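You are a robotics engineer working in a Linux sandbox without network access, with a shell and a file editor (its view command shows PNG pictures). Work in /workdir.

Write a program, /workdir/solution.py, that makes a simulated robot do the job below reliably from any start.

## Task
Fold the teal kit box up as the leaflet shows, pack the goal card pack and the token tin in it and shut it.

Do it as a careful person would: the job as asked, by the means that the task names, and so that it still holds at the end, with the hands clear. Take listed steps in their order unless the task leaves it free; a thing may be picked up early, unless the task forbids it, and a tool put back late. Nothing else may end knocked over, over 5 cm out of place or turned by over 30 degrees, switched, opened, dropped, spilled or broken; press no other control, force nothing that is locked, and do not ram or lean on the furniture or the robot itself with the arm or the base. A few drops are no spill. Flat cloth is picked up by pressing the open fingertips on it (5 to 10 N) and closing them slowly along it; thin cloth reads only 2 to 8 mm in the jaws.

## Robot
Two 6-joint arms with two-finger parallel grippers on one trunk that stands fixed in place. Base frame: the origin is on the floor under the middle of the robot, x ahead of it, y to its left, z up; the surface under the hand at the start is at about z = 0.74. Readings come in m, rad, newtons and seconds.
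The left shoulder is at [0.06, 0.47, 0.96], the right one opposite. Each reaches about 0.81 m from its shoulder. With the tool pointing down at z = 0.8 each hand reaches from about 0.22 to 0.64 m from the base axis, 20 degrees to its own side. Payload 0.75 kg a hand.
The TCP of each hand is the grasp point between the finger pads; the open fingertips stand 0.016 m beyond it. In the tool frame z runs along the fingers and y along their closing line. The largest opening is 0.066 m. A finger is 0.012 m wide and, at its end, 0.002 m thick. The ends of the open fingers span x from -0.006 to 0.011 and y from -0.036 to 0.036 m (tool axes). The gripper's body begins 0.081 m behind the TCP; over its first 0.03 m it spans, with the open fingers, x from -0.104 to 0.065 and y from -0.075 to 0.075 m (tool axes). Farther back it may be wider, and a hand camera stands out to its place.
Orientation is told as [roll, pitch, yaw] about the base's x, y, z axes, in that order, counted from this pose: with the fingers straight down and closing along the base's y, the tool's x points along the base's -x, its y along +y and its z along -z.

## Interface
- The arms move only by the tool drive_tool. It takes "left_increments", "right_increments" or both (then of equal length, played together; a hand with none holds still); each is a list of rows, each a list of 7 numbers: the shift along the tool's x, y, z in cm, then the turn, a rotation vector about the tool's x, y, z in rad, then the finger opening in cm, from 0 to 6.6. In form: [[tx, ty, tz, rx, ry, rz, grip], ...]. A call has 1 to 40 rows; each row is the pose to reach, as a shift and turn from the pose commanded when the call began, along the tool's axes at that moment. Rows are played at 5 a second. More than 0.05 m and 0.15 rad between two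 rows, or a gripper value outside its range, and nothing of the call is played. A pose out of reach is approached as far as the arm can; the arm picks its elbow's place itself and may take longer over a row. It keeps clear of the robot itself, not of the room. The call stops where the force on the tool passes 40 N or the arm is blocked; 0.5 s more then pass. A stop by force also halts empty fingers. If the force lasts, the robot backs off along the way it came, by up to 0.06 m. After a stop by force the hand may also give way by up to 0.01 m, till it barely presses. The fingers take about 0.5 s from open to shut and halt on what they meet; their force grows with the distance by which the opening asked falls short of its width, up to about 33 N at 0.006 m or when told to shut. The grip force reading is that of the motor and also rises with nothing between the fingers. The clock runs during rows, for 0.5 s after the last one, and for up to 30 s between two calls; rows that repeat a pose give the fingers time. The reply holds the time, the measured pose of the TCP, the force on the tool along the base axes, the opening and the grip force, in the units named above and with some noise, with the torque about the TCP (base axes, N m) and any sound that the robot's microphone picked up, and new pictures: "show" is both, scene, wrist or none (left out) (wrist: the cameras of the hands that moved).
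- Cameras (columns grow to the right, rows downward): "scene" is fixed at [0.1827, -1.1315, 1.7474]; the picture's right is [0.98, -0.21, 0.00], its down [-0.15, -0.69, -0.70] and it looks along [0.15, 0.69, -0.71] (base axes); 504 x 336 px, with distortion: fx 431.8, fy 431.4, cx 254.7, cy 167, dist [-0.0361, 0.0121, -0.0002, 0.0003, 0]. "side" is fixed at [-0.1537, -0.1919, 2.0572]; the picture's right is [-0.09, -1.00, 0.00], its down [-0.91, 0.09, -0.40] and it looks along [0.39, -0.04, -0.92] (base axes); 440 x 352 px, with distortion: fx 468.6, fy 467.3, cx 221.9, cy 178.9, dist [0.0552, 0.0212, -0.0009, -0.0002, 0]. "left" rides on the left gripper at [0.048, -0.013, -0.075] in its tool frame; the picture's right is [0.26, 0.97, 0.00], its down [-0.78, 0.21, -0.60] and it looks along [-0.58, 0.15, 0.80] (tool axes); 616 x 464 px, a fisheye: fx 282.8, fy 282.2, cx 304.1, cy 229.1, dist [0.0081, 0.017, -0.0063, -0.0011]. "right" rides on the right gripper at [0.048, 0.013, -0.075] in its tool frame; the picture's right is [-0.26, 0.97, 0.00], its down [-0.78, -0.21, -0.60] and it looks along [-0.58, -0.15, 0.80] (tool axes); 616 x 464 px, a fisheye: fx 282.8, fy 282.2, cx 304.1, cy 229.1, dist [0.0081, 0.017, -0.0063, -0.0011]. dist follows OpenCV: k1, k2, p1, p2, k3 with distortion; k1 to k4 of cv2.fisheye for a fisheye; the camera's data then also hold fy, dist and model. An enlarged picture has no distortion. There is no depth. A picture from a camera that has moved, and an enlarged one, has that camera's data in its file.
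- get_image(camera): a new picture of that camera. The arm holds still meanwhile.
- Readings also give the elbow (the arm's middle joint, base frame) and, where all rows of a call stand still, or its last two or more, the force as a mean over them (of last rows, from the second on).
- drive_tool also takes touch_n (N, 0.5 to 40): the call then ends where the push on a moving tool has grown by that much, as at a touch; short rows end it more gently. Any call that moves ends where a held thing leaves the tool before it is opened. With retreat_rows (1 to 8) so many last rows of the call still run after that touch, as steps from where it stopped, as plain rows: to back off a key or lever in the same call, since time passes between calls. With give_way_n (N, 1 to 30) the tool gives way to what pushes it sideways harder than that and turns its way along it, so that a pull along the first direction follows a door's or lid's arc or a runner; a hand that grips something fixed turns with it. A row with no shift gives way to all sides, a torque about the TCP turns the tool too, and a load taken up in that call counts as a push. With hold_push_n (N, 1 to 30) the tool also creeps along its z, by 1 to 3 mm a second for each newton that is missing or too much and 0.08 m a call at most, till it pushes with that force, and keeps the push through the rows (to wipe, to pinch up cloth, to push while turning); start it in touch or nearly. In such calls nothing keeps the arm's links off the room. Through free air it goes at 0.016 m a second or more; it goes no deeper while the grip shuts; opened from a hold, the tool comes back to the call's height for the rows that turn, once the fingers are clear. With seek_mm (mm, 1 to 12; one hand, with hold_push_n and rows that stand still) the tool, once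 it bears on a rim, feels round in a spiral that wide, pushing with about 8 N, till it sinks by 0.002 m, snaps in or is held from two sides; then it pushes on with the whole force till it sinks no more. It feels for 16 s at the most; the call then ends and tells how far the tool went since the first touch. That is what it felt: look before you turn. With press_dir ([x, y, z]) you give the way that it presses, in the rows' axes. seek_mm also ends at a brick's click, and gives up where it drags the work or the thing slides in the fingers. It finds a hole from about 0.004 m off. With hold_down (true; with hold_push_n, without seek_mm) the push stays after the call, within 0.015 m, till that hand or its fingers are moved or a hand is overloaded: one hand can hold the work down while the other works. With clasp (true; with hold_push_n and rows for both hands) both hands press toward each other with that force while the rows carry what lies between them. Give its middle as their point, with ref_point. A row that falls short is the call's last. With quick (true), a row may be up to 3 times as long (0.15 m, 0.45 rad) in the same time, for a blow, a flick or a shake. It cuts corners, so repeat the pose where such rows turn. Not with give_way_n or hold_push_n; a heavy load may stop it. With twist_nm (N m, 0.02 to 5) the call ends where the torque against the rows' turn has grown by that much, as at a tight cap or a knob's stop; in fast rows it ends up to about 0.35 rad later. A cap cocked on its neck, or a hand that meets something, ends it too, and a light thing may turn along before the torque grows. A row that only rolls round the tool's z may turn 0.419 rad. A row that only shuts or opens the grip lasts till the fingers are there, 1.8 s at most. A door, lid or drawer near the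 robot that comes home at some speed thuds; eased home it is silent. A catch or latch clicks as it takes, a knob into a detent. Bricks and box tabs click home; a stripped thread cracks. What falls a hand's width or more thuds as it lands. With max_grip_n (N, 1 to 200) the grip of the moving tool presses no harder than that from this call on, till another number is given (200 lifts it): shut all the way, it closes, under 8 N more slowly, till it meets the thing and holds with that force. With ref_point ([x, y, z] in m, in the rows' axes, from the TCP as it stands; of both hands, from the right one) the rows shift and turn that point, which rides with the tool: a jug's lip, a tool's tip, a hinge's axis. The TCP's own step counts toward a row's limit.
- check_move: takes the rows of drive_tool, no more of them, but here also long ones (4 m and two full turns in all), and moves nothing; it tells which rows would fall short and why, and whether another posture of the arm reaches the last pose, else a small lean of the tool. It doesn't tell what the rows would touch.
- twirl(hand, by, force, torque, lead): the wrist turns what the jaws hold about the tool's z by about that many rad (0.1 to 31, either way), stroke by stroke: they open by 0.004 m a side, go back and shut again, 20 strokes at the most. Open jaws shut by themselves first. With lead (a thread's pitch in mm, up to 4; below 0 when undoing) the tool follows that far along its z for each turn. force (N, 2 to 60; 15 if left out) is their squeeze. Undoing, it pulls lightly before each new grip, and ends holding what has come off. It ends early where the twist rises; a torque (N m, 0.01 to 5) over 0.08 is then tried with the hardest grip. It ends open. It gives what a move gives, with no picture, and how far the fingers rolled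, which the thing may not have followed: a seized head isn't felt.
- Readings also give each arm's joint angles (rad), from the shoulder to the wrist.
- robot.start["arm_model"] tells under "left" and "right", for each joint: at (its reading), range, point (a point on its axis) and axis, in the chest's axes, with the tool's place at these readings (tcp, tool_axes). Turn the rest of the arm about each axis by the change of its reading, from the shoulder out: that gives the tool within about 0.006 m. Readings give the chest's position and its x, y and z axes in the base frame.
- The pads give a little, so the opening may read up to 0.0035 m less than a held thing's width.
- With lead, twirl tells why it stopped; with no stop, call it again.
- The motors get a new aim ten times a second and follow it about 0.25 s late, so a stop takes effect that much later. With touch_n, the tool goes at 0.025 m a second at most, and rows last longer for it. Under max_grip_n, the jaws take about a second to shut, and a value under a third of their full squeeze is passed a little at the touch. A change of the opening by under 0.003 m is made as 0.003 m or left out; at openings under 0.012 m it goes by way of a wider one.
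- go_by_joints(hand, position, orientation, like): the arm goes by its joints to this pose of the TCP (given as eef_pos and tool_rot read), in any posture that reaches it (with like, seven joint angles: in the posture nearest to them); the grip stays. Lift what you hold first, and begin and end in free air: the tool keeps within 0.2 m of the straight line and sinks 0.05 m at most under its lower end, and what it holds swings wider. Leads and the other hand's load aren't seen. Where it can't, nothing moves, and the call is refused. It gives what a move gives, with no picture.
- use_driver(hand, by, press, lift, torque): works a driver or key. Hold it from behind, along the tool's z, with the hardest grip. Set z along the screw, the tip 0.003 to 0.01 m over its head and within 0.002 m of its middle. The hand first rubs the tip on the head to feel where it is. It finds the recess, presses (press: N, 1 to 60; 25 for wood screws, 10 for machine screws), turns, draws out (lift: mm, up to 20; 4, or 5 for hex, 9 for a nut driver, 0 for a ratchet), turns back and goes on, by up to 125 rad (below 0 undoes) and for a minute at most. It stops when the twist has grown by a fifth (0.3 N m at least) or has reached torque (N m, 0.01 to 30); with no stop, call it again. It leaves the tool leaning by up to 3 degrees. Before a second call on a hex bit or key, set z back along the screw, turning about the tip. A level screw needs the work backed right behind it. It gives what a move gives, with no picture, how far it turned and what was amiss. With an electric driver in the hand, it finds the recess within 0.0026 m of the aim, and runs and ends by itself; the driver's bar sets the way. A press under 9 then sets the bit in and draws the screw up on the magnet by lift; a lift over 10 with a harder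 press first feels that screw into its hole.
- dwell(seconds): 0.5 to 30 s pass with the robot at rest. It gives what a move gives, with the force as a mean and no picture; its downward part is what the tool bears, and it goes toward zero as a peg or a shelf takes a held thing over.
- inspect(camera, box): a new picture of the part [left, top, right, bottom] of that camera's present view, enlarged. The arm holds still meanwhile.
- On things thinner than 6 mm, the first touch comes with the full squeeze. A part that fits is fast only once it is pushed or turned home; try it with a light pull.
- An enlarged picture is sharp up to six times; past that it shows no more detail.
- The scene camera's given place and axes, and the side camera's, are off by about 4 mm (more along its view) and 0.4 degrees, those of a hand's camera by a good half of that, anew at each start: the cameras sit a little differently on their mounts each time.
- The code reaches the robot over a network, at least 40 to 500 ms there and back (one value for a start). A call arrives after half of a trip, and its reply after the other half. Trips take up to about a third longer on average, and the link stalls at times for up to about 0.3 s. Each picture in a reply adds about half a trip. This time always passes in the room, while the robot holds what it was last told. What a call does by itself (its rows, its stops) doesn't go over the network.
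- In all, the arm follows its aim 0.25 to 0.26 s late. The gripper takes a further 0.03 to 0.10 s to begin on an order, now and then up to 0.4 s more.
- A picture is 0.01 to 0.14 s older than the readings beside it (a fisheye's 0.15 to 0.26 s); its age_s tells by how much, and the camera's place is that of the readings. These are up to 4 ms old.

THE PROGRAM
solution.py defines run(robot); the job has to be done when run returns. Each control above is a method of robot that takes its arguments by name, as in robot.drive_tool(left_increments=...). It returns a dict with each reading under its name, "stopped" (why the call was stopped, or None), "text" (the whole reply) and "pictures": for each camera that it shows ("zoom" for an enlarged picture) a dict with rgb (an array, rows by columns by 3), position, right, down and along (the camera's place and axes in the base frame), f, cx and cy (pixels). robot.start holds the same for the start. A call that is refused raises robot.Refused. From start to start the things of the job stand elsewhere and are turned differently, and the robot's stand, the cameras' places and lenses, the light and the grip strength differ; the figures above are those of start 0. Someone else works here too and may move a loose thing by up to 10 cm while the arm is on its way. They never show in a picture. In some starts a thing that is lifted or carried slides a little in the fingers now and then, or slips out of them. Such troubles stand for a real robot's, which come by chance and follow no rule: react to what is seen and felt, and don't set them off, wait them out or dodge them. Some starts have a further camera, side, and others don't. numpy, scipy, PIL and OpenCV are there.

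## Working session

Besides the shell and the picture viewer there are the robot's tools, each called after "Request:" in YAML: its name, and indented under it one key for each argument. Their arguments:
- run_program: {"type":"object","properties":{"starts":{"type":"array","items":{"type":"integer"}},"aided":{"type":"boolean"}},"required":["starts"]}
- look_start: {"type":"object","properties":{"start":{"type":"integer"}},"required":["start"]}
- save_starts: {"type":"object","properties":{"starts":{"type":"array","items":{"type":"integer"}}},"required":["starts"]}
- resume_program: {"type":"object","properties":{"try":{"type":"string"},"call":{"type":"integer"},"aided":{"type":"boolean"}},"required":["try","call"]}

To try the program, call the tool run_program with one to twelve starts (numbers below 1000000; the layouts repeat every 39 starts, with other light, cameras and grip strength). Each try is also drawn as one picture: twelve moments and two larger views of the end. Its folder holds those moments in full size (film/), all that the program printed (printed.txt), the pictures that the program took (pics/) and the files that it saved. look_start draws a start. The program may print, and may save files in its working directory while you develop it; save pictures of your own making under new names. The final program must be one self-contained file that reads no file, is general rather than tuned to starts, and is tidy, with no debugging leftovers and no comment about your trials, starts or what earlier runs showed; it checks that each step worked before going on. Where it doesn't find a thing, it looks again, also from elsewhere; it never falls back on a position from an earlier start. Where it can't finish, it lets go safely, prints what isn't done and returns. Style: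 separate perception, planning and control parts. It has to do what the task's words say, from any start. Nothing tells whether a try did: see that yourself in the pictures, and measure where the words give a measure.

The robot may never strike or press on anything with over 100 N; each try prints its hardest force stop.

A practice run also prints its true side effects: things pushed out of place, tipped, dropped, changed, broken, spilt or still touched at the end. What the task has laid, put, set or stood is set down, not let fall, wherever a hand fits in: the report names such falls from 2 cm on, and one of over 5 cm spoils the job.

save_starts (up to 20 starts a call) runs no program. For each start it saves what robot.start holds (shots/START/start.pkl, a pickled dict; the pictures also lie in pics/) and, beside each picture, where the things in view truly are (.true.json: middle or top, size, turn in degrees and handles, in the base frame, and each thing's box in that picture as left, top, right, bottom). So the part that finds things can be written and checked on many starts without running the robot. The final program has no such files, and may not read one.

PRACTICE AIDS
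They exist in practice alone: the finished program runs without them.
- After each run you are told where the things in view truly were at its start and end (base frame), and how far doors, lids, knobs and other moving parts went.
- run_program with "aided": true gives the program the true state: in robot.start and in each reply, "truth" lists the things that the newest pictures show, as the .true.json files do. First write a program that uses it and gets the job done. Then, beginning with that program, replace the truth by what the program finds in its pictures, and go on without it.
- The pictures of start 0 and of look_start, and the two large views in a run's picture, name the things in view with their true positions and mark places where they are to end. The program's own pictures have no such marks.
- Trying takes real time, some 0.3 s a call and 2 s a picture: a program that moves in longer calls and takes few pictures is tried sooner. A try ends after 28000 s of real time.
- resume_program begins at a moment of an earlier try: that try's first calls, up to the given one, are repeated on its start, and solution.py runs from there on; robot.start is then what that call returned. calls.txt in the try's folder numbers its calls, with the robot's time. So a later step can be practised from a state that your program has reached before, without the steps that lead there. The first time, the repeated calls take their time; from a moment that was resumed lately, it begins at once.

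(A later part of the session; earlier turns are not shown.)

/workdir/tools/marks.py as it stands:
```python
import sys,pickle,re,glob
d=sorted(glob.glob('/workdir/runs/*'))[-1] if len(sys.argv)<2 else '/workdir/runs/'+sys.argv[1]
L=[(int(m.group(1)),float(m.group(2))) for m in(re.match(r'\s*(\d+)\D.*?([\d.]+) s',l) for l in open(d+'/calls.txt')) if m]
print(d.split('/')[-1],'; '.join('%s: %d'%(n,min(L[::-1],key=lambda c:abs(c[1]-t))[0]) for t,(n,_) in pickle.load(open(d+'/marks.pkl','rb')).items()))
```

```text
truly, parts that move: teal kit box front wall turns from 90 (shut) to 0 (open) degrees: -0 at the start, -2.4 to 90.6 on the way, 89.4 at the end; teal kit box wall top turns from 90 (shut) to 0 (open) degrees: -0 at the start, -0.3 to 79.6 on the way, 79.4 at the end; teal kit box inner wall turns from 90 (shut) to 0 (open) degrees: 0 at the start, 0 to 125.4 on the way, 99.5 at the end; teal kit box right front ear turns from 90 (shut) to 0 (open) degrees: -0 at the start, -22.5 to 154.3 on the way, 89.5 at the end; teal kit box right side turns from 90 (shut) to 0 (open) degrees: 0 at the start, 0 to 145.6 on the way, 89.6 at the end; teal kit box left front ear turns from 90 (shut) to 0 (open) degrees: -0 at the start, -16.3 to 148.9 on the way, 89.5 at the end; teal kit box left side turns from 90 (shut) to 0 (open) degrees: 0 at the start, 0 to 144.3 on the way, 89.6 at the end; teal kit box back wall turns from 90 (shut) to 0 (open) degrees: -0 at the start, -2.8 to 91.6 on the way, 87.3 at the end

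start 2: the program ran to its end; ended at 1196 s after 406 calls; force stops 0; side effects: none; picture: runs/083_start2/film.png
truly, at the start (base frame, m): teal kit box middle [0.32, 0.034, 0.741], turned -37.0 degrees; goal card pack middle [0.571, -0.126, 0.749], turned -87.0 degrees; teal kit box inside top [0.321, 0.035, 0.743], turned -37.0 degrees; token tin middle [0.547, -0.004, 0.749], turned -156.0 degrees; teal kit box right front ear middle [0.346, -0.106, 0.741], turned to -0.0 degrees (shut 90.0, open 0.0); teal kit box right side middle [0.404, -0.03, 0.741], turned to 0.0 degrees (shut 90.0, open 0.0); teal kit box front wall middle [0.263, -0.041, 0.741], turned to -0.0 degrees (shut 90.0, open 0.0); teal kit box wall top middle [0.248, -0.06, 0.741], turned to -0.0 degrees (shut 90.0, open 0.0); teal kit box inner wall middle [0.234, -0.08, 0.741], turned to 0.0 degrees (shut 90.0, open 0.0); teal kit box back wall middle [0.376, 0.108, 0.741], turned to -0.0 degrees (shut 90.0, open 0.0); teal kit box left back ear middle [0.291, 0.171, 0.741], turned to 0.0 degrees (shut 90.0, open 0.0); teal kit box right back ear middle [0.459, 0.044, 0.741], turned to 0.0 degrees (shut 90.0, open 0.0); teal kit box left side middle [0.235, 0.098, 0.741], turned to 0.0 degrees (shut 90.0, open 0.0); teal kit box lid middle [0.429, 0.179, 0.741], turned to -0.0 degrees (shut 90.0, open 0.0); teal kit box left lid wing middle [0.354, 0.238, 0.741], turned to 0.0 degrees (shut 90.0, open 0.0); teal kit box right lid wing middle [0.507, 0.123, 0.741], turned to 0.0 degrees (shut 90.0, open 0.0)
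truly, at the end (base frame, m): teal kit box middle [0.304, 0.04, 0.741], turned 0.0 degrees; goal card pack middle [0.33, 0.043, 0.752], turned 0.0 degrees; teal kit box inside top [0.304, 0.042, 0.743], turned 0.0 degrees; token tin middle [0.267, 0.038, 0.752], turned 53.0 degrees; teal kit box wall top middle [0.304, -0.028, 0.785], turned to 84.1 degrees (shut 90.0, open 0.0); teal kit box right front ear middle [0.361, -0.029, 0.763], turned to 89.5 degrees (shut 90.0, open 0.0); teal kit box front wall middle [0.304, -0.032, 0.763], turned to 89.3 degrees (shut 90.0, open 0.0); teal kit box inner wall middle [0.304, -0.025, 0.764], turned to 94.9 degrees (shut 90.0, open 0.0); teal kit box lid flap middle [0.304, -0.02, 0.761], turned to 84.1 degrees (shut 90.0, open 0.0); teal kit box back wall middle [0.305, 0.113, 0.763], turned to 87.3 degrees (shut 90.0, open 0.0); teal kit box right back ear middle [0.364, 0.108, 0.763], turned to 89.4 degrees (shut 90.0, open 0.0); teal kit box lid middle [0.304, 0.047, 0.781], turned to 95.5 degrees (shut 90.0, open 0.0); teal kit box right lid wing middle [0.382, 0.045, 0.765], turned to 97.2 degrees (shut 90.0, open 0.0); teal kit box right side middle [0.388, 0.039, 0.763], turned to 89.7 degrees (shut 90.0, open 0.0); teal kit box left back ear middle [0.245, 0.109, 0.763], turned to 89.4 degrees (shut 90.0, open 0.0); teal kit box left lid wing middle [0.227, 0.046, 0.765], turned to 98.0 degrees (shut 90.0, open 0.0)
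truly, parts that move: teal kit box right front ear turns from 90 (shut) to 0 (open) degrees: -0 at the start, -20.4 to 151.3 on the way, 89.5 at the end; teal kit box right side turns from 90 (shut) to 0 (open) degrees: 0 at the start, 0 to 144.9 on the way, 89.7 at the end; teal kit box front wall turns from 90 (shut) to 0 (open) degrees: -0 at the start, -2.7 to 90.7 on the way, 89.3 at the end; teal kit box wall top turns from 90 (shut) to 0 (open) degrees: -0 at the start, -0.2 to 85.1 on the way, 84.1 at the end; teal kit box inner wall turns from 90 (shut) to 0 (open) degrees: 0 at the start, 0 to 129.9 on the way, 94.9 at the end; teal kit box back wall turns from 90 (shut) to 0 (open) degrees: -0 at the start, -1.7 to 90.6 on the way, 87.3 at the end; teal kit box left back ear turns from 90 (shut) to 0 (open) degrees: 0 at the start, -23.1 to 154.1 on the way, 89.4 at the end; teal kit box right back ear turns from 90 (shut) to 0 (open) degrees: 0 at the start, -24.7 to 164.1 on the way, 89.4 at the end

start 6: the program ran to its end; ended at 1026 s after 388 calls; force stops 0; side effects: none; picture: runs/083_start6/film.png
truly, at the start (base frame, m): teal kit box middle [0.328, -0.173, 0.741], turned 25.0 degrees; goal card pack middle [0.624, -0.11, 0.749], turned -146.0 degrees; teal kit box inside top [0.328, -0.171, 0.743], turned 25.0 degrees; token tin middle [0.584, 0.071, 0.749], turned -53.0 degrees; teal kit box wall top middle [0.379, -0.28, 0.741], turned to -0.0 degrees (shut 90.0, open 0.0); teal kit box inner wall middle [0.389, -0.302, 0.741], turned to 0.0 degrees (shut 90.0, open 0.0); teal kit box front wall middle [0.368, -0.257, 0.741], turned to -0.0 degrees (shut 90.0, open 0.0); teal kit box left front ear middle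 [0.274, -0.304, 0.741], turned to -0.0 degrees (shut 90.0, open 0.0); teal kit box right lid wing middle [0.336, 0.034, 0.741], turned to 0.0 degrees (shut 90.0, open 0.0); teal kit box lid middle [0.251, -0.009, 0.741], turned to -0.0 degrees (shut 90.0, open 0.0); teal kit box lid flap middle [0.215, 0.066, 0.741], turned to 0.0 degrees (shut 90.0, open 0.0); teal kit box right front ear middle [0.464, -0.214, 0.741], turned to -0.0 degrees (shut 90.0, open 0.0); teal kit box left side middle [0.233, -0.218, 0.741], turned to 0.0 degrees (shut 90.0, open 0.0); teal kit box back wall middle [0.288, -0.089, 0.741], turned to -0.0 degrees (shut 90.0, open 0.0); teal kit box right back ear middle [0.384, -0.044, 0.741], turned to 0.0 degrees (shut 90.0, open 0.0); teal kit box left lid wing middle [0.163, -0.048, 0.741], turned to 0.0 degrees (shut 90.0, open 0.0)
truly, at the end (base frame, m): teal kit box middle [0.339, -0.019, 0.741], turned 1.0 degrees; goal card pack middle [0.362, -0.02, 0.752], turned -179.0 degrees; teal kit box inside top [0.339, -0.017, 0.743], turned 1.0 degrees; token tin middle [0.303, -0.021, 0.752], turned -23.0 degrees; teal kit box wall top middle [0.34, -0.087, 0.785], turned to 83.1 degrees (shut 90.0, open 0.0); teal kit box right front ear middle [0.397, -0.086, 0.763], turned to 89.5 degrees (shut 90.0, open 0.0); teal kit box front wall middle [0.34, -0.091, 0.763], turned to 89.4 degrees (shut 90.0, open 0.0); teal kit box inner wall middle [0.34, -0.084, 0.764], turned to 95.8 degrees (shut 90.0, open 0.0); teal kit box lid flap middle [0.34, -0.079, 0.763], turned to 84.8 degrees (shut 90.0, open 0.0); teal kit box right back ear middle [0.397, 0.051, 0.763], turned to 89.3 degrees (shut 90.0, open 0.0); teal kit box back wall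 middle [0.337, 0.054, 0.763], turned to 87.2 degrees (shut 90.0, open 0.0); teal kit box lid middle [0.338, -0.012, 0.782], turned to 94.8 degrees (shut 90.0, open 0.0); teal kit box left front ear middle [0.283, -0.089, 0.763], turned to 89.5 degrees (shut 90.0, open 0.0); teal kit box right lid wing middle [0.417, -0.012, 0.766], turned to 94.7 degrees (shut 90.0, open 0.0); teal kit box right side middle [0.423, -0.017, 0.763], turned to 89.6 degrees (shut 90.0, open 0.0); teal kit box left back ear middle [0.277, 0.048, 0.763], turned to 89.3 degrees (shut 90.0, open 0.0)
truly, parts that move: teal kit box wall top turns from 90 (shut) to 0 (open) degrees: -0 at the start, -0.2 to 83.9 on the way, 83.1 at the end; teal kit box inner wall turns from 90 (shut) to 0 (open) degrees: 0 at the start, 0 to 124.3 on the way, 95.8 at the end; teal kit box front wall turns from 90 (shut) to 0 (open) degrees: -0 at the start, -3 to 90.7 on the way, 89.4 at the end; teal kit box left front ear turns from 90 (shut) to 0 (open) degrees: -0 at the start, -16.6 to 148.8 on the way, 89.5 at the end; teal kit box right lid wing turns from 90 (shut) to 0 (open) degrees: 0 at the start, 0 to 172 on the way, 94.7 at the end; teal kit box lid turns from 90 (shut) to 0 (open) degrees: -0 at the start, -0 to 94.8 on the way, 94.8 at the end; teal kit box lid flap turns from 90 (shut) to 0 (open) degrees: 0 at the start, 0 to 128.1 on the way, 84.8 at the end; teal kit box right front ear turns from 90 (shut) to 0 (open) degrees: -0 at the start, -22.3 to 150.1 on the way, 89.5 at the end

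start 7: the program ran to its end; ended at 1124 s after 431 calls; force stops 1, the hardest at 40 N; side effects: none; picture: runs/083_start7/film.png
truly, at the start (base frame, m): teal kit box middle [0.387, -0.099, 0.741], turned 33.0 degrees; goal card pack middle [0.629, -0.067, 0.749], turned -169.0 degrees; teal kit box inside top [0.387, -0.098, 0.743], turned 33.0 degrees; token tin middle [0.546, 0.045, 0.749], turned 108.0 degrees; teal kit box left front ear middle [0.352, -0.237, 0.741], turned to -0.0 degrees (shut 90.0, open 0.0); teal kit box inner wall middle [0.466, -0.219, 0.741], turned to 0.0 degrees (shut 90.0, open 0.0); teal kit box wall top middle [0.452, -0.198, 0.741], turned to -0.0 degrees (shut 90.0, open 0.0); teal kit box front wall middle [0.439, -0.177, 0.741], turned to -0.0 degrees (shut 90.0, open 0.0); teal kit box left side middle [0.299, -0.157, 0.741], turned to 0.0 degrees (shut 90.0, open 0.0); teal kit box right front ear middle [0.528, -0.121, 0.741], turned to -0.0 degrees (shut 90.0, open 0.0); box leaflet middle [0.582, -0.512, 0.873], turned -89.0 degrees; teal kit box right side middle [0.476, -0.041, 0.741], turned to 0.0 degrees (shut 90.0, open 0.0); teal kit box left back ear middle [0.249, -0.08, 0.741], turned to 0.0 degrees (shut 90.0, open 0.0); teal kit box back wall middle [0.336, -0.021, 0.741], turned to -0.0 degrees (shut 90.0, open 0.0); teal kit box right back ear middle [0.425, 0.036, 0.741], turned to 0.0 degrees (shut 90.0, open 0.0)
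truly, at the end (base frame, m): teal kit box middle [0.341, -0.022, 0.741], turned 0.0 degrees; goal card pack middle [0.365, -0.024, 0.752], turned 179.0 degrees; teal kit box inside top [0.341, -0.02, 0.743], turned 0.0 degrees; token tin middle [0.306, -0.025, 0.752], turned -11.0 degrees; teal kit box wall top middle [0.34, -0.091, 0.785], turned to 89.2 degrees (shut 90.0, open 0.0); teal kit box right front ear middle [0.397, -0.091, 0.763], turned to 89.5 degrees (shut 90.0, open 0.0); teal kit box front wall middle [0.34, -0.094, 0.763], turned to 89.3 degrees (shut 90.0, open 0.0); teal kit box inner wall middle [0.34, -0.087, 0.763], turned to 89.8 degrees (shut 90.0, open 0.0); teal kit box lid flap middle [0.34, -0.082, 0.761], turned to 84.0 degrees (shut 90.0, open 0.0); teal kit box back wall middle [0.341, 0.05, 0.763], turned to 87.3 degrees (shut 90.0, open 0.0); teal kit box right back ear middle [0.401, 0.046, 0.763], turned to 89.4 degrees (shut 90.0, open 0.0); teal kit box lid middle [0.341, -0.015, 0.781], turned to 95.5 degrees (shut 90.0, open 0.0); teal kit box left front ear middle [0.283, -0.09, 0.763], turned to 89.5 degrees (shut 90.0, open 0.0); teal kit box right lid wing middle [0.419, -0.018, 0.765], turned to 95.7 degrees (shut 90.0, open 0.0); teal kit box right side middle [0.425, -0.023, 0.763], turned to 89.7 degrees (shut 90.0, open 0.0); teal kit box left back ear middle [0.281, 0.047, 0.763], turned to 89.4 degrees (shut 90.0, open 0.0)
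truly, parts that move: teal kit box left front ear turns from 90 (shut) to 0 (open) degrees: -0 at the start, -14.5 to 158.2 on the way, 89.5 at the end; teal kit box inner wall turns from 90 (shut) to 0 (open) degrees: 0 at the start, 0 to 125.1 on the way, 89.8 at the end; teal kit box wall top turns from 90 (shut) to 0 (open) degrees: -0 at the start, -0.2 to 90.7 on the way, 89.2 at the end; teal kit box front wall turns from 90 (shut) to 0 (open) degrees: -0 at the start, -2.5 to 91 on the way, 89.3 at the end; teal kit box left side turns from 90 (shut) to 0 (open) degrees: 0 at the start, 0 to 143.8 on the way, 89.9 at the end; teal kit box right front ear turns from 90 (shut) to 0 (open) degrees: -0 at the start, -23.8 to 156.3 on the way, 89.5 at the end; teal kit box right side turns from 90 (shut) to 0 (open) degrees: 0 at the start, 0 to 146.1 on the way, 89.7 at the end; teal kit box left back ear turns from 90 (shut) to 0 (open) degrees: 0 at the start, -21.1 to 162.4 on the way, 89.4 at the end

start 13: the program ran to its end; ended at 1047 s after 375 calls; force stops 0; side effects: none; picture: runs/083_start13/film.png
truly, at the start (base frame, m): teal kit box middle [0.318, -0.037, 0.741], turned -9.0 degrees; goal card pack middle [0.572, 0.099, 0.749], turned 31.0 degrees; teal kit box inside top [0.318, -0.035, 0.743], turned -9.0 degrees; token tin middle [0.529, -0.065, 0.749], turned 79.0 degrees; teal kit box right front ear middle [0.407, -0.148, 0.741], turned to -0.0 degrees (shut 90.0, open 0.0); teal kit box inner wall middle [0.296, -0.178, 0.741], turned to 0.0 degrees (shut 90.0, open 0.0); teal kit box wall top middle [0.3, -0.154, 0.741], turned to -0.0 degrees (shut 90.0, open 0.0); teal kit box front wall middle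 [0.303, -0.129, 0.741], turned to -0.0 degrees (shut 90.0, open 0.0); teal kit box right side middle [0.422, -0.053, 0.741], turned to 0.0 degrees (shut 90.0, open 0.0); box leaflet middle [0.525, -0.456, 0.873], turned -90.0 degrees; teal kit box lid middle [0.347, 0.142, 0.741], turned to -0.0 degrees (shut 90.0, open 0.0); teal kit box left lid wing middle [0.253, 0.16, 0.741], turned to 0.0 degrees (shut 90.0, open 0.0); teal kit box back wall middle [0.333, 0.055, 0.741], turned to -0.0 degrees (shut 90.0, open 0.0); teal kit box lid flap middle [0.36, 0.225, 0.741], turned to 0.0 degrees (shut 90.0, open 0.0); teal kit box right lid wing middle [0.442, 0.13, 0.741], turned to 0.0 degrees (shut 90.0, open 0.0); teal kit box left back ear middle [0.229, 0.071, 0.741], turned to 0.0 degrees (shut 90.0, open 0.0)
truly, at the end (base frame, m): teal kit box middle [0.309, 0.037, 0.741], turned 0.0 degrees; goal card pack middle [0.338, 0.035, 0.752], turned -179.0 degrees; teal kit box inside top [0.309, 0.038, 0.743], turned 0.0 degrees; token tin middle [0.269, 0.037, 0.752], turned -161.0 degrees; teal kit box wall top middle [0.309, -0.032, 0.785], turned to 80.1 degrees (shut 90.0, open 0.0); teal kit box right front ear middle [0.366, -0.032, 0.763], turned to 89.5 degrees (shut 90.0, open 0.0); teal kit box front wall middle [0.309, -0.035, 0.763], turned to 89.4 degrees (shut 90.0, open 0.0); teal kit box inner wall middle [0.309, -0.028, 0.764], turned to 98.8 degrees (shut 90.0, open 0.0); teal kit box lid flap middle [0.309, -0.024, 0.761], turned to 84.1 degrees (shut 90.0, open 0.0); teal kit box right back ear middle [0.369, 0.105, 0.763], turned to 89.4 degrees (shut 90.0, open 0.0); teal kit box back wall middle [0.309, 0.109, 0.763], turned to 87.3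 degrees (shut 90.0, open 0.0); teal kit box lid middle [0.309, 0.044, 0.781], turned to 95.5 degrees (shut 90.0, open 0.0); teal kit box left front ear middle [0.252, -0.032, 0.763], turned to 89.5 degrees (shut 90.0, open 0.0); teal kit box right lid wing middle [0.387, 0.042, 0.765], turned to 96.5 degrees (shut 90.0, open 0.0); teal kit box right side middle [0.393, 0.037, 0.763], turned to 89.7 degrees (shut 90.0, open 0.0); teal kit box left back ear middle [0.249, 0.105, 0.763], turned to 89.6 degrees (shut 90.0, open 0.0)
truly, parts that move: teal kit box right front ear turns from 90 (shut) to 0 (open) degrees: -0 at the start, -19.4 to 150.1 on the way, 89.5 at the end; teal kit box inner wall turns from 90 (shut) to 0 (open) degrees: 0 at the start, 0 to 124 on the way, 98.8 at the end; teal kit box wall top turns from 90 (shut) to 0 (open) degrees: -0 at the start, -0.2 to 80.2 on the way, 80.1 at the end; teal kit box front wall turns from 90 (shut) to 0 (open) degrees: -0 at the start, -2.4 to 90.6 on the way, 89.4 at the end; teal kit box right side turns from 90 (shut) to 0 (open) degrees: 0 at the start, 0 to 144.5 on the way, 89.7 at the end; teal kit box lid turns from 90 (shut) to 0 (open) degrees: -0 at the start, -0 to 95.5 on the way, 95.5 at the end; teal kit box left lid wing turns from 90 (shut) to 0 (open) degrees: 0 at the start, 0 to 172 on the way, 96.2 at the end; teal kit box back wall turns from 90 (shut) to 0 (open) degrees: -0 at the start, -2.6 to 90.6 on the way, 87.3 at the end

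start 14: the program ran to its end; ended at 1421 s after 479 calls; force stops 1, the hardest at 40 N; side effects: none; picture: runs/083_start14/film.png
truly, at the start (base frame, m): teal kit box middle [0.29, -0.021, 0.741], turned -39.0 degrees; goal card pack middle [0.545, 0.061, 0.749], turned -17.0 degrees; teal kit box inside top [0.291, -0.019, 0.743], turned -39.0 degrees; token tin middle [0.529, 0.213, 0.749], turned 48.0 degrees; teal kit box lid flap middle [0.455, 0.186, 0.741], turned to 0.0 degrees (shut 90.0, open 0.0); teal kit box left lid wing middle [0.33, 0.183, 0.741], turned to 0.0 degrees (shut 90.0, open 0.0); teal kit box lid middle [0.403, 0.121, 0.741], turned to 0.0 degrees (shut 90.0, open 0.0); teal kit box front wall middle [0.231, -0.094, 0.741], turned to -0.0 degrees (shut 90.0, open 0.0); teal kit box wall top middle [0.216, -0.113, 0.741], turned to -0.0 degrees (shut 90.0, open 0.0); teal kit box right side middle [0.372, -0.087, 0.741], turned to 0.0 degrees (shut 90.0, open 0.0); teal kit box right front ear middle [0.312, -0.161, 0.741], turned to -0.0 degrees (shut 90.0, open 0.0); teal kit box inner wall middle [0.2, -0.132, 0.741], turned to 0.0 degrees (shut 90.0, open 0.0); teal kit box left side middle [0.207, 0.045, 0.741], turned to 0.0 degrees (shut 90.0, open 0.0); teal kit box back wall middle [0.348, 0.052, 0.741], turned to -0.0 degrees (shut 90.0, open 0.0); teal kit box left front ear middle [0.148, -0.029, 0.741], turned to -0.0 degrees (shut 90.0, open 0.0); teal kit box right lid wing middle [0.479, 0.063, 0.741], turned to 0.0 degrees (shut 90.0, open 0.0)
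truly, at the end (base frame, m): teal kit box middle [0.301, 0.037, 0.741], turned 0.0 degrees; goal card pack middle [0.327, 0.035, 0.752], turned 0.0 degrees; teal kit box inside top [0.301, 0.039, 0.743], turned 0.0 degrees; token tin middle [0.265, 0.038, 0.752], turned -73.0 degrees; teal kit box wall top middle [0.301, -0.032, 0.785], turned to 80.6 degrees (shut 90.0, open 0.0); teal kit box right front ear middle [0.358, -0.032, 0.763], turned to 89.5 degrees (shut 90.0, open 0.0); teal kit box front wall middle [0.301, -0.035, 0.763], turned to 89.4 degrees (shut 90.0, open 0.0); teal kit box inner wall middle [0.301, -0.028, 0.764], turned to 98.3 degrees (shut 90.0, open 0.0); teal kit box lid flap middle [0.301, -0.023, 0.761], turned to 84.1 degrees (shut 90.0, open 0.0); teal kit box right back ear middle [0.361, 0.105, 0.763], turned to 89.3 degrees (shut 90.0, open 0.0); teal kit box back wall middle [0.302, 0.11, 0.763], turned to 87.3 degrees (shut 90.0, open 0.0); teal kit box lid middle [0.301, 0.044, 0.781], turned to 95.5 degrees (shut 90.0, open 0.0); teal kit box right lid wing middle [0.379, 0.042, 0.765], turned to 97.1 degrees (shut 90.0, open 0.0); teal kit box right side middle [0.386, 0.037, 0.763], turned to 89.7 degrees (shut 90.0, open 0.0); teal kit box left back ear middle [0.242, 0.105, 0.763], turned to 89.6 degrees (shut 90.0, open 0.0); teal kit box left lid wing middle [0.224, 0.042, 0.765], turned to 96.5 degrees (shut 90.0, open 0.0)
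truly, parts that move: teal kit box lid flap turns from 90 (shut) to 0 (open) degrees: 0 at the start, 0 to 128 on the way, 84.1 at the end; teal kit box left lid wing turns from 90 (shut) to 0 (open) degrees: 0 at the start, 0 to 172 on the way, 96.5 at the end; teal kit box lid turns from 90 (shut) to 0 (open) degrees: 0 at the start, 0 to 95.5 on the way, 95.5 at the end; teal kit box front wall turns from 90 (shut) to 0 (open) degrees: -0 at the start, -2.2 to 90.6 on the way, 89.4 at the end; teal kit box wall top turns from 90 (shut) to 0 (open) degrees: -0 at the start, -0.4 to 80.7 on the way, 80.6 at the end; teal kit box right side turns from 90 (shut) to 0 (open) degrees: 0 at the start, 0 to 143.9 on the way, 89.7 at the end; teal kit box right front ear turns from 90 (shut) to 0 (open) degrees: -0 at the start, -18.8 to 150.1 on the way, 89.5 at the end; teal kit box inner wall turns from 90 (shut) to 0 (open) degrees: 0 at the start, 0 to 125.5 on the way, 98.3 at the end

start 17: the program ran to its end; ended at 1095 s after 409 calls; force stops 0; side effects: none; picture: runs/083_start17/film.png
truly, at the start (base frame, m): teal kit box middle [0.353, -0.072, 0.741], turned -14.0 degrees; goal card pack middle [0.563, -0.149, 0.749], turned -30.0 degrees; teal kit box inside top [0.353, -0.071, 0.743], turned -14.0 degrees; token tin middle [0.609, -0.046, 0.749], turned -105.0 degrees; teal kit box left back ear middle [0.273, 0.043, 0.741], turned to 0.0 degrees (shut 90.0, open 0.0); teal kit box inner wall middle [0.318, -0.211, 0.741], turned to 0.0 degrees (shut 90.0, open 0.0); teal kit box wall top middle [0.324, -0.187, 0.741], turned to -0.0 degrees (shut 90.0, open 0.0); teal kit box left lid wing middle [0.305, 0.129, 0.741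], turned to 0.0 degrees (shut 90.0, open 0.0); teal kit box front wall middle [0.33, -0.163, 0.741], turned to -0.0 degrees (shut 90.0, open 0.0); teal kit box right front ear middle [0.432, -0.191, 0.741], turned to -0.0 degrees (shut 90.0, open 0.0); teal kit box back wall middle [0.375, 0.018, 0.741], turned to -0.0 degrees (shut 90.0, open 0.0); teal kit box left side middle [0.25, -0.047, 0.741], turned to 0.0 degrees (shut 90.0, open 0.0); teal kit box lid middle [0.397, 0.103, 0.741], turned to 0.0 degrees (shut 90.0, open 0.0); teal kit box left front ear middle [0.227, -0.139, 0.741], turned to -0.0 degrees (shut 90.0, open 0.0); teal kit box right side middle [0.455, -0.098, 0.741], turned to 0.0 degrees (shut 90.0, open 0.0); teal kit box lid flap middle [0.417, 0.184, 0.741], turned to 0.0 degrees (shut 90.0, open 0.0)
truly, at the end (base frame, m): teal kit box middle [0.334, -0.021, 0.741], turned -1.0 degrees; goal card pack middle [0.362, -0.021, 0.752], turned -1.0 degrees; teal kit box inside top [0.334, -0.02, 0.743], turned -1.0 degrees; token tin middle [0.302, -0.018, 0.752], turned -135.0 degrees; teal kit box wall top middle [0.334, -0.09, 0.785], turned to 88.5 degrees (shut 90.0, open 0.0); teal kit box right front ear middle [0.391, -0.09, 0.763], turned to 89.5 degrees (shut 90.0, open 0.0); teal kit box front wall middle [0.333, -0.093, 0.763], turned to 89.3 degrees (shut 90.0, open 0.0); teal kit box inner wall middle [0.334, -0.086, 0.764], turned to 90.5 degrees (shut 90.0, open 0.0); teal kit box lid flap middle [0.334, -0.082, 0.762], turned to 84.6 degrees (shut 90.0, open 0.0); teal kit box back wall middle [0.335, 0.051, 0.763], turned to 87.2 degrees (shut 90.0, open 0.0); teal kit box right back ear middle [0.395, 0.047, 0.763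], turned to 89.3 degrees (shut 90.0, open 0.0); teal kit box lid middle [0.334, -0.014, 0.782], turned to 94.9 degrees (shut 90.0, open 0.0); teal kit box left front ear middle [0.277, -0.089, 0.763], turned to 89.5 degrees (shut 90.0, open 0.0); teal kit box right lid wing middle [0.412, -0.017, 0.766], turned to 96.6 degrees (shut 90.0, open 0.0); teal kit box right side middle [0.418, -0.022, 0.763], turned to 89.6 degrees (shut 90.0, open 0.0); teal kit box left back ear middle [0.275, 0.048, 0.763], turned to 89.3 degrees (shut 90.0, open 0.0)
truly, parts that move: teal kit box left back ear turns from 90 (shut) to 0 (open) degrees: 0 at the start, -22.1 to 160.1 on the way, 89.3 at the end; teal kit box inner wall turns from 90 (shut) to 0 (open) degrees: 0 at the start, 0 to 123.8 on the way, 90.5 at the end; teal kit box wall top turns from 90 (shut) to 0 (open) degrees: -0 at the start, -0.3 to 90 on the way, 88.5 at the end; teal kit box left lid wing turns from 90 (shut) to 0 (open) degrees: 0 at the start, 0 to 172 on the way, 96.4 at the end; teal kit box front wall turns from 90 (shut) to 0 (open) degrees: -0 at the start, -2.7 to 90.8 on the way, 89.3 at the end; teal kit box right front ear turns from 90 (shut) to 0 (open) degrees: -0 at the start, -21 to 155 on the way, 89.5 at the end; teal kit box back wall turns from 90 (shut) to 0 (open) degrees: -0 at the start, -1.6 to 90.6 on the way, 87.2 at the end; teal kit box left side turns from 90 (shut) to 0 (open) degrees: 0 at the start, 0 to 144.1 on the way, 89.6 at the end

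start 19: the program ran to its end; ended at 1308 s after 430 calls; force stops 1, the hardest at 40 N; side effects: none; picture: runs/083_start19/film.png
truly, at the start (base frame, m): teal kit box middle [0.282, 0.093, 0.741], turned 2.0 degrees; goal card pack middle [0.522, 0.083, 0.749], turned 146.0 degrees; teal kit box inside top [0.282, 0.095, 0.743], turned 2.0 degrees; token tin middle [0.578, 0.197, 0.749], turned -95.0 degrees; teal kit box right lid wing middle [0.371, 0.281, 0.741], turned to 0.0 degrees (shut 90.0, open 0.0); teal kit box right back ear middle [0.384, 0.19, 0.741], turned to 0.0 degrees (shut 90.0, open 0.0); teal kit box lid middle [0.275, 0.275, 0.741], turned to -0.0 degrees (shut 90.0, open 0.0); teal kit box lid flap middle [0.272, 0.358, 0.741], turned to -0.0 degrees (shut 90.0, open 0.0); teal kit box back wall middle [0.278, 0.187, 0.741], turned to -0.0 degrees (shut 90.0, open 0.0); teal kit box front wall middle [0.285, 0.0, 0.741], turned to -0.0 degrees (shut 90.0, open 0.0); teal kit box wall top middle [0.286, -0.025, 0.741], turned to -0.0 degrees (shut 90.0, open 0.0); teal kit box inner wall middle [0.287, -0.049, 0.741], turned to -0.0 degrees (shut 90.0, open 0.0); teal kit box right front ear middle [0.391, 0.002, 0.741], turned to -0.0 degrees (shut 90.0, open 0.0); teal kit box left front ear middle [0.18, -0.006, 0.741], turned to -0.0 degrees (shut 90.0, open 0.0); teal kit box right side middle [0.387, 0.097, 0.741], turned to 0.0 degrees (shut 90.0, open 0.0); teal kit box left lid wing middle [0.18, 0.274, 0.741], turned to 0.0 degrees (shut 90.0, open 0.0)
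truly, at the end (base frame, m): teal kit box middle [0.309, 0.036, 0.741], turned -1.0 degrees; goal card pack middle [0.333, 0.037, 0.752], turned -1.0 degrees; teal kit box inside top [0.309, 0.038, 0.743], turned -1.0 degrees; token tin middle [0.272, 0.035, 0.752], turned 174.0 degrees; teal kit box wall top middle [0.308, -0.032, 0.785], turned to 82.9 degrees (shut 90.0, open 0.0); teal kit box right front ear middle [0.365, -0.033, 0.763], turned to 89.5 degrees (shut 90.0, open 0.0); teal kit box front wall middle [0.308, -0.036, 0.763], turned to 89.4 degrees (shut 90.0, open 0.0); teal kit box inner wall middle [0.308, -0.029, 0.764], turned to 96.1 degrees (shut 90.0, open 0.0); teal kit box lid flap middle [0.308, -0.024, 0.762], turned to 84.6 degrees (shut 90.0, open 0.0); teal kit box right back ear middle [0.37, 0.104, 0.763], turned to 89.3 degrees (shut 90.0, open 0.0); teal kit box back wall middle [0.31, 0.109, 0.763], turned to 87.3 degrees (shut 90.0, open 0.0); teal kit box lid middle [0.309, 0.043, 0.782], turned to 95.0 degrees (shut 90.0, open 0.0); teal kit box left front ear middle [0.251, -0.032, 0.763], turned to 89.5 degrees (shut 90.0, open 0.0); teal kit box right lid wing middle [0.386, 0.04, 0.766], turned to 98.7 degrees (shut 90.0, open 0.0); teal kit box right side middle [0.393, 0.035, 0.763], turned to 89.7 degrees (shut 90.0, open 0.0); teal kit box left back ear middle [0.25, 0.105, 0.763], turned to 89.3 degrees (shut 90.0, open 0.0)
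truly, parts that move: teal kit box right lid wing turns from 90 (shut) to 0 (open) degrees: 0 at the start, 0 to 172 on the way, 98.7 at the end; teal kit box right back ear turns from 90 (shut) to 0 (open) degrees: 0 at the start, -24.1 to 162.2 on the way, 89.3 at the end; teal kit box lid turns from 90 (shut) to 0 (open) degrees: -0 at the start, -0 to 95 on the way, 95 at the end; teal kit box lid flap turns from 90 (shut) to 0 (open) degrees: -0 at the start, -0 to 127.6 on the way, 84.6 at the end; teal kit box back wall turns from 90 (shut) to 0 (open) degrees: -0 at the start, -2.4 to 90.6 on the way, 87.3 at the end; teal kit box front wall turns from 90 (shut) to 0 (open) degrees: -0 at the start, -2.6 to 90.7 on the way, 89.4 at the end; teal kit box wall top turns from 90 (shut) to 0 (open) degrees: -0 at the start, -0.2 to 83.1 on the way, 82.9 at the end; teal kit box inner wall turns from 90 (shut) to 0 (open) degrees: -0 at the start, -0 to 130.6 on the way, 96.1 at the end
```

```bash
cd /workdir; python3 tools/brief.py 083 1300 | sed -E 's/[NF][bf]e=-?[0-9]+\/-[0-9]+ ?//g; s/hover [0-9]+>[0-9]+ d[0-9]+ //g; s/fw89 wt86\/[0-9]+ iw9[34]\/[0-9]+/L/g; s/#[0-9]+ (> )*(lid[23][0-9]|[FN]s8[0-9]|[FN][bf]e[89][0-9]|iw5[0-9]|L|[FN]w9[0-9]|flap[56][0-9]) #/#/g; s/#[0-9]+ (> )*(lid[23][0-9]|[FN]s8[0-9]|[FN][bf]e[89][0-9]|iw5[0-9]|L|[FN]w9[0-9]|flap[56][0-9]) #/#/g'; grep -h STOP runs/083*/trace.txt | cut -c1-170; grep -l STOP runs/083*/trace.txt
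```

```text
083_start2: room 644 224 432 -268 #3 > Fs74 Fbe92 #4 > Fs84 Ns73 Nbe87 #5 > d(17 7 7) Ffe54 > Fs76 Ffe84 #7 > Ns82 iw53 #8 > > ~cc fw89 wt84 iw94 #9 > Nw56 Nw98 #12 bw39/35 lid28/32 #13 > [grg2 s79 26 4] [tlg0 s77 -37 0] #14 bw87 lid95 DONE t1196
083_start3: room 642 278 434 -208 #0 [glg-3 219 89] > lid29 #2 > Ns79 #3 > Fs72 Fbe92 #4 > Ns70 Nbe90 #5 Fs71 Ffe85 #8 > > > ~cc fw89 wt86/81 iw97 #12 bw51/40 lid18/31 Fw117/99 #13 > !the box may have moved! bw51/40 lid17/31 Fw111/99 > bw44/40 lid25/31 Fw99 [glg10 !(left hand): the held thing left the tool! 264 8] [glp3 139 -102] [grg19 s77 24 -1] [tlg10 s74 -39 2] #14 bw87 lid95 s79 DONE t1235
083_start6: room 702 176 486 -300 #2 > Ns79 #3 Fs74 Fbe88 #4 > Ns70 Nbe87 #5 > d(17 7 8) Ffe54 > Ffe81 #6 > Ns70 Nfe81 #8 > > ~cc fw89 wt83 iw95 #12 bw42/37 lid26/32 #13 > [grp5 90 -215] [grg19 s79 25 -3] [tlg6 s76 -36 0] #14 > s75 bw87 lid94 DONE t1026
083_start7: room 698 180 492 -304 #0 > d(10 -5 5) lid29 #1 > !(left hand): 40 N! d(-16 3 -6) Fs47 Ffe1/9 Fs81 #3 Fs72 Fbe88 #4 > Ns72 Nbe89 #6 > Ns71 Nfe84 #8 > Fs81 > ~cc fw89 wt89 iw94/89 #9 > Nw47 Nw96 #10 > Fw46 Fw96 #12 bw44/39 lid23/32 #13 > [grp-17 83 -174] [grg19 29 -4] [tlg9 s79 -36 -1] #14 > s76 bw87 lid95 DONE t1124
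083_start9: room 590 326 374 -156 #0 [tlg-7 265 -57] [glg-14 203 -118] > [glg-12 223 1] lid28 #1 > Fs60 +20 !(left hand): 40 N! d(-16 14 -6) Fs66 +20 Fs84 #2 > Ns78 #3 > Fs74 Fbe88 #4 [tlg-14 207 176] > Fs84 Ns68 Nbe87 #5 > Fs74 Ffe84 #6 > Ns78 Nfe81 #7 > Fs84 iw54 #8 > > > m-2 d(22 -61 1)E[-6, -10, 0]z9t6 fw4/50 wt=3/-4 iw91/25 Fs87/68 Ffe94/83 Ns89/62 Nfe95/81 Nbe71/86 [tlg-20 !the token tin may have moved! d(12 18 1)z9t6 fw4/50 iw89/25 Fs76/68 Ffe83 Ns88/62 Nfe85/81 Nbe71/86 EXC Trouble("the token tin isn't found") [('work', 242), ('g', 59), ('fold', 200), ('prepare', 190), ('make_room', 173), ('shift_thing', 83), ('shift_thing', 160), ('find_things', 105)] t940
083_start13: room 638 228 426 -246 #3 Fbe89 #4 > Ns71 Nbe88 #5 Fs73 Ffe83 #7 > !the box may have moved! iw7/0 iw54 #8 > > > ~cc L #12 bw45/39 lid21/30 flap71/62 #13 > flap70/62 [glg10 flap69/62 193 63] [glg4 flap69/62 s78 29 -2] [trg16 s76 -38 1] #14 bw87 lid95 DONE t1046
083_start14: room 648 330 420 -162 #0 [grg-15 246 -202] [tlg8 160 276] > d(13 -2 -3) lid29 #1 > d(-16 9 -7) Fs66 +20 d(-27 22 -9) Fs66 +40 d(-19 21 -7) Fs66 > +60 !the box may have moved! Fs67 +60 d(-26 -50 14) Fs70 #2 > Fs84 !(left hand): 40 N! d(14 10 8) Ns65 Ns81 #3 > Fs75 Fbe91 #4 > Fs76/84 Ns71 Nbe88 #5 Fs75 Ffe84 #6 > Ns81 Ns73 Nfe83 #8 > > > ~cc L #12 bw47/40 lid20/31 flap77/59 s79 #13 > lid31 flap59 [grg14 s77 25 -3] [tlg11 s77 217 59] [tlg10 s74 -36 3] #14 bw87 lid95 s79 DONE t1420
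083_start16: room 596 326 390 -162 #0 [grg-16 -127 -313] [tlg-7 322 -11] > lid29 #1 > d(10 -8 6) > Fs62 +20 !(left hand): 48 N! d(-18 8 -7) Fs66 +20 Fs64 +40 Fs68 +57 Fs86 #2 > !the box may have moved! > > > Ns81 #3 > Fs77 Fbe89 #4 > > !the box may have moved! > Ns72 Nbe90 #5 > !the box may have moved! > iw8/1 iw8/1 Ffe51 iw9/1 Fs77 Ffe87 #6 > iw8/1 iw8/0 Nfe84 #7 > wt=-7/0 iw58/53 #8 > > > m-2 ! 1189.8 left hand out of reach, approached as far as the arm can: row 1 (row 1: the arm would meet the robot's body; short by 0.008 m and 0.017 rad) ~cc L #10 > Fw100 #12 > s79 bw36 lid29 #13 > [grg9 !the goal card pack may have moved! -19 -360] [grg7 s77 29 4] [tlg8 s76 179 198] [tlg13 s74 -38 3] #14 bw87 lid94 s78 DONE t1700
083_start17: room 702 228 494 -244 #1 Fs40 Fs83 #3 Fs75 Fbe88 #4 > Ns71 Nbe88 #6 > Ns71 Nfe83 #8 > > Fs83 > ~cc fw89 wt88 iw90 #9 > !the box may have moved! > d(10 -2 5) Nw96 #12 bw45/38 lid21/31 flap69/61 #13 > !the box may have moved! lid27/31 > [grg4 s79 29 -1] [trg10 s79 137 -152] [trg19 !the fingers missed the token tin! s79 151 -215] [trg2 s76 -33 3] #14 > s76 bw87 lid94 s78 DONE t1094
083_start19: room 642 330 432 -162 #1 > !(left hand): 40 N! d(-17 8 -5) Fs67 Fs84 #3 Fs75 Fbe91 #4 > Ns72 Nbe90 #5 > d(11 4 4) Ffe53 > Fs75 Ffe85 #8 > > Fs84 > !the box may have moved! ~cc fw89 wt83 iw95 #12 bw45/37 lid20/30 flap72/64 #13 > !the box may have moved! lid25/30 > [glp6 195 93] [glg4 s79 25 -1] [tlg11 s79 192 202] [tlg14 s77 -35 0] #14 bw87 lid95 DONE t1308
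162 486.2 swing r(-76 -58 32)e(-6 7 0)f(3 -3 -1)w44 F(1 3 0)g0 l(29 24 2)e(-1 2 -1)f(-2 1 -21)w51 F(0 0 3)g0 STOP stopped in row 3 (left hand): th
90 299.3 swing r(80 -58 32)e(7 -1 4)f(-5 3 -6)w46 F(2 -1 0)g0 l(-29 24 2)e(-1 1 0)f(3 -2 -21)w52 F(-1 0 4)g0 STOP stopped in row 3 (left hand): th
47 158.5 swing r(65 -58 27)e(20 -6 4)f(-5 4 -11)w48 F(-1 -5 2)g0 l(-29 24 2)e(-1 0 0)f(3 -2 -21)w52 F(-1 1 5)g1 STOP stopped in row 2 (left hand): th
352 1053.7 transfer l(136 34 60)e(-123 -30 -34)f(0 0 0)w32 F(3 -7 2)g1 STOP stopped in row 5 (left hand): th
46 141.7 swing r(93 -58 32)e(9 -1 6)f(-7 1 4)w57 F(-6 -6 3)g0 l(-29 24 2)e(-4 -1 1)f(3 -1 -21)w52 F(-1 0 1)g0 STOP stopped in row 2 (left hand): th
92 278.4 swing r(80 -58 33)e(5 0 6)f(-5 0 -4)w46 F(2 -3 1)g0 l(-29 24 2)e(-2 0 -1)f(3 0 -21)w52 F(-3 1 5)g0 STOP stopped in row 3 (left hand): th
runs/083_start14/trace.txt
runs/083_start16/trace.txt
runs/083_start19/trace.txt
runs/083_start3/trace.txt
runs/083_start7/trace.txt
runs/083_start9/trace.txt
```

```bash
cd /workdir; sh(){ awk -v a=$2 -v b=$3 '$2>=a && $2<=b' runs/083_start$1/trace.txt | cut -d' ' -f2- | sed -E 's/swing //; s/g[0-9]+//g'; }; grep -E "act|see" runs/083_start14/out.txt | sed -n 5,12p | cut -c1-110; sh 14 205 232; echo; sh 19 128 142; echo; sh 9 266 279
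```

```text
  172 see (347 87 -3) moved (-1 -1 0) true(345 86 -3 z1 t0) lid=29/29 s96
  196 see (307 122 -20) moved (1 0 -2) true(305 122 -19 z1 t0) s96
  act m27 more 0
  247 see (291 131 -26) moved (-16 9 -7) true(289 130 -26 z1 t0) Fs=67/66 s95
  act m22 more 20
  291 see (264 153 -35) moved (-27 22 -9) true(262 152 -35 z1 t0) Fs=67/66 s93
  act m7 more 40
  336 see (245 174 -42) moved (-19 21 -7) true(243 173 -42 z1 t0) Fs=67/66 s92
206.2 reach_under l(0 154 7)e(-1 -1 -2)f(0 0 -2)w0 F(1 -2 4)
209.9 reach_under r(122 -58 8)e(1 0 -1)f(0 0 0)w66 F(-3 -9 3)
212.8 reach_under l(0 140 75)e(1 -1 0)f(0 0 0)w0 F(-1 0 -5)
217.2 fold_side l(-29 24 2)e(-1 -1 -1)f(0 0 -21)w52 F(3 -3 22)
218.7 r(115 -58 8)e(6 -2 -3)f(-1 0 3)w66 F(8 8 -11) l(-29 24 2)e(-1 -1 -1)f(1 0 -21)w52 F(0 -2 26)
220.1 r(112 -58 16)e(6 -3 -4)f(-3 0 4)w66 F(10 8 -12) l(-29 24 2)e(-2 -1 -1)f(2 0 -21)w52 F(1 -5 27)
221.6 r(107 -58 23)e(2 -2 -1)f(-5 -1 5)w66 F(10 4 -10) l(-29 24 2)e(-2 0 -1)f(2 0 -21)w52 F(-3 -1 28)
223.1 r(100 -58 28)e(-12 4 7)f(-6 0 4)w66 F(8 3 -4) l(-29 24 2)e(-2 0 -1)f(3 0 -21)w52 F(-4 -4 24)
224.3 r(93 -58 32)e(-5 3 6)f(-5 1 0)w57 F(11 8 -4) l(-29 24 2)e(-2 0 -1)f(3 -1 -21)w52 F(-4 -2 25)
225.7 r(84 -58 33)e(3 -1 2)f(-5 2 -4)w48 F(12 6 -3) l(-29 24 2)e(-2 0 -1)f(3 -1 -21)w52 F(-2 -2 26)
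227.3 r(76 -58 32)e(8 -4 0)f(-5 2 -6)w44 F(12 4 -2) l(-29 24 2)e(-2 0 -1)f(3 -1 -21)w52 F(-4 0 26)
228.7 r(68 -58 29)e(12 -2 3)f(-5 5 -9)w44 F(10 4 -1) l(-29 24 2)e(-2 0 -1)f(3 -2 -21)w52 F(-3 0 12)
230.5 r(65 -58 27)e(23 -2 6)f(-5 4 -10)w45 F(3 3 0) l(-29 24 2)e(-2 0 -1)f(3 -2 -21)w52 F(0 0 2)
231.7 r(62 -58 24)e(18 -8 -12)f(-5 4 -11)w45 F(3 1 3) l(-29 24 2)e(-2 -1 -1)f(3 -2 -21)w52 F(1 -1 1)

129.3 fold_side l(0 140 110)e(-1 -1 0)f(0 0 0)w0 F(1 -1 2) r(143 -94 110)e(-2 0 -2)f(0 0 0)w65 F(0 1 2)
133.8 reach_under l(0 154 7)e(-1 -2 -1)f(0 0 -2)w0 F(2 -1 4)
137.6 reach_under r(122 -58 8)e(0 0 0)f(0 0 0)w65 F(-2 -7 4)
140.5 reach_under l(0 140 75)e(2 0 0)f(0 0 0)w0 F(0 0 -5)

267.1 reach_under r(122 -58 8)e(1 0 -1)f(0 0 0)w66 F(0 -10 5)
271.4 fold_side l(-29 24 2)e(-2 0 -1)f(0 0 -21)w52 F(-3 -2 27)
272.8 r(111 -58 17)e(-1 0 1)f(0 0 0)w66 F(2 8 -7) l(-29 24 2)e(-2 0 -1)f(0 0 -21)w52 F(-3 -1 26)
274.3 r(106 -58 24)e(-1 0 -1)f(0 0 0)w66 F(2 9 -8) l(-29 24 2)e(-2 0 -1)f(0 0 -21)w52 F(-1 -2 26)
275.6 r(98 -58 29)e(1 -1 -2)f(-2 0 1)w63 F(6 10 -8) l(-29 24 2)e(-2 0 -1)f(1 0 -21)w52 F(-4 -2 27)
276.9 r(89 -58 32)e(-3 2 5)f(-4 0 0)w53 F(6 9 -5) l(-29 24 2)e(-2 0 -1)f(2 0 -21)w52 F(-2 -2 30)
278.4 r(80 -58 33)e(5 0 6)f(-5 0 -4)w46 F(2 -3 1) l(-29 24 2)e(-2 0 -1)f(3 0 -21)w52 F(-3 1 5) STOP stopped in row 3 (left hand): th
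```

```bash
cd /workdir; sed -n '/^1 raise/,/^2 raise/p' runs/083_start14/out.txt | cut -c1-200 | head -12; sed -n '/^1 raise/,/^2 raise/p' runs/083_start9/out.txt | cut -c1-200 | sed -n 4,12p; awk '$2>225 && $2<233' runs/083_start14/calls.txt | tr '\n' ';'; awk '$2>222 && $2<234 {printf "%s %s; ", $1, $2}' runs/083_start14/trace.txt; grep -h "keys" runs/083*/out.txt | sed -E 's/[0-9]+(\.[0-9]+)?/N/g' | sort | uniq -c;  python3 tools/marks.py 083_start14 | cut -c1-160; python3 tools/marks.py 083_start9 | cut -c1-160
```

```text
1 raise the far side
  slide to (306 122 -18)
  196 see (307 122 -20) moved (1 0 -2) true(305 122 -19 z1 t0) s96
  act m27 more 0
  247 see (291 131 -26) moved (-16 9 -7) true(289 130 -26 z1 t0) Fs=67/66 s95
  act m22 more 20
  291 see (264 153 -35) moved (-27 22 -9) true(262 152 -35 z1 t0) Fs=67/66 s93
  act m7 more 40
  hover 82>90 d3
  336 see (245 174 -42) moved (-19 21 -7) true(243 173 -42 z1 t0) Fs=67/66 s92
  slide to (306 136 -18)
  362 see (312 128 -17) moved (6 -8 1) true(309 128 -17 z1 t0) s95
  act m24 more 0
  257 see (307 150 -31) moved (-4 3 -1) true(310 150 -31 z1 t0) Fs=61/60 s97
  act m24 more 20
   keys 278.4 [('stopped in row 3 (left hand)', 'the force on the tool passed its limit at 40 N (the readings')]
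Trying again: stopped in row 3 (left hand): the force on the tool passed its limit at 40 N (the readings are from after the stop); the commanded pose is now the measured one
  296 see (291 164 -37) moved (-16 14 -6) true(294 164 -37 z1 t0) Fs=66/66 s96
  act m18 more 20
  336 see (291 165 -37) moved (0 1 0) true(294 165 -37 z1 t0) Fs=84/84 Ffe=6/-7 s94
2 raise the near side
66 225.7 s drive_tool;67 227.3 s drive_tool;68 228.7 s drive_tool;69 230.5 s drive_tool;70 231.7 s drive_tool;64 223.1; 65 224.3; 66 225.7; 67 227.3; 68 228.7; 69 230.5; 70 231.7; 71 233.0;       5    keys N [('stopped in row N (left hand)', 'the force on the tool passed its limit at N N (the readings')]
      1    keys N [('stopped in row N (left hand)', 'the held thing left the tool; the commanded pose is now the ')]
      2    keys N [('stopped in row N (right hand)', 'the held thing left the tool; the commanded pose is now the ')]
083_start14 0 shift: 11; 0 shift: 21; 0 act: 39; 1 raise the far side: 46; 1 act: 55; 1 act: 76; 1 act: 94; 1 act: 118; 1 act: 126; 2 raise the near side: 144; 
083_start9 0 shift: 11; 0 shift: 20; 0 shift: 38; 0 act: 47; 1 raise the far side: 54; 1 act: 63; 1 act: 84; 1 act: 100; 2 raise the near side: 117; 2 act: 123;
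```

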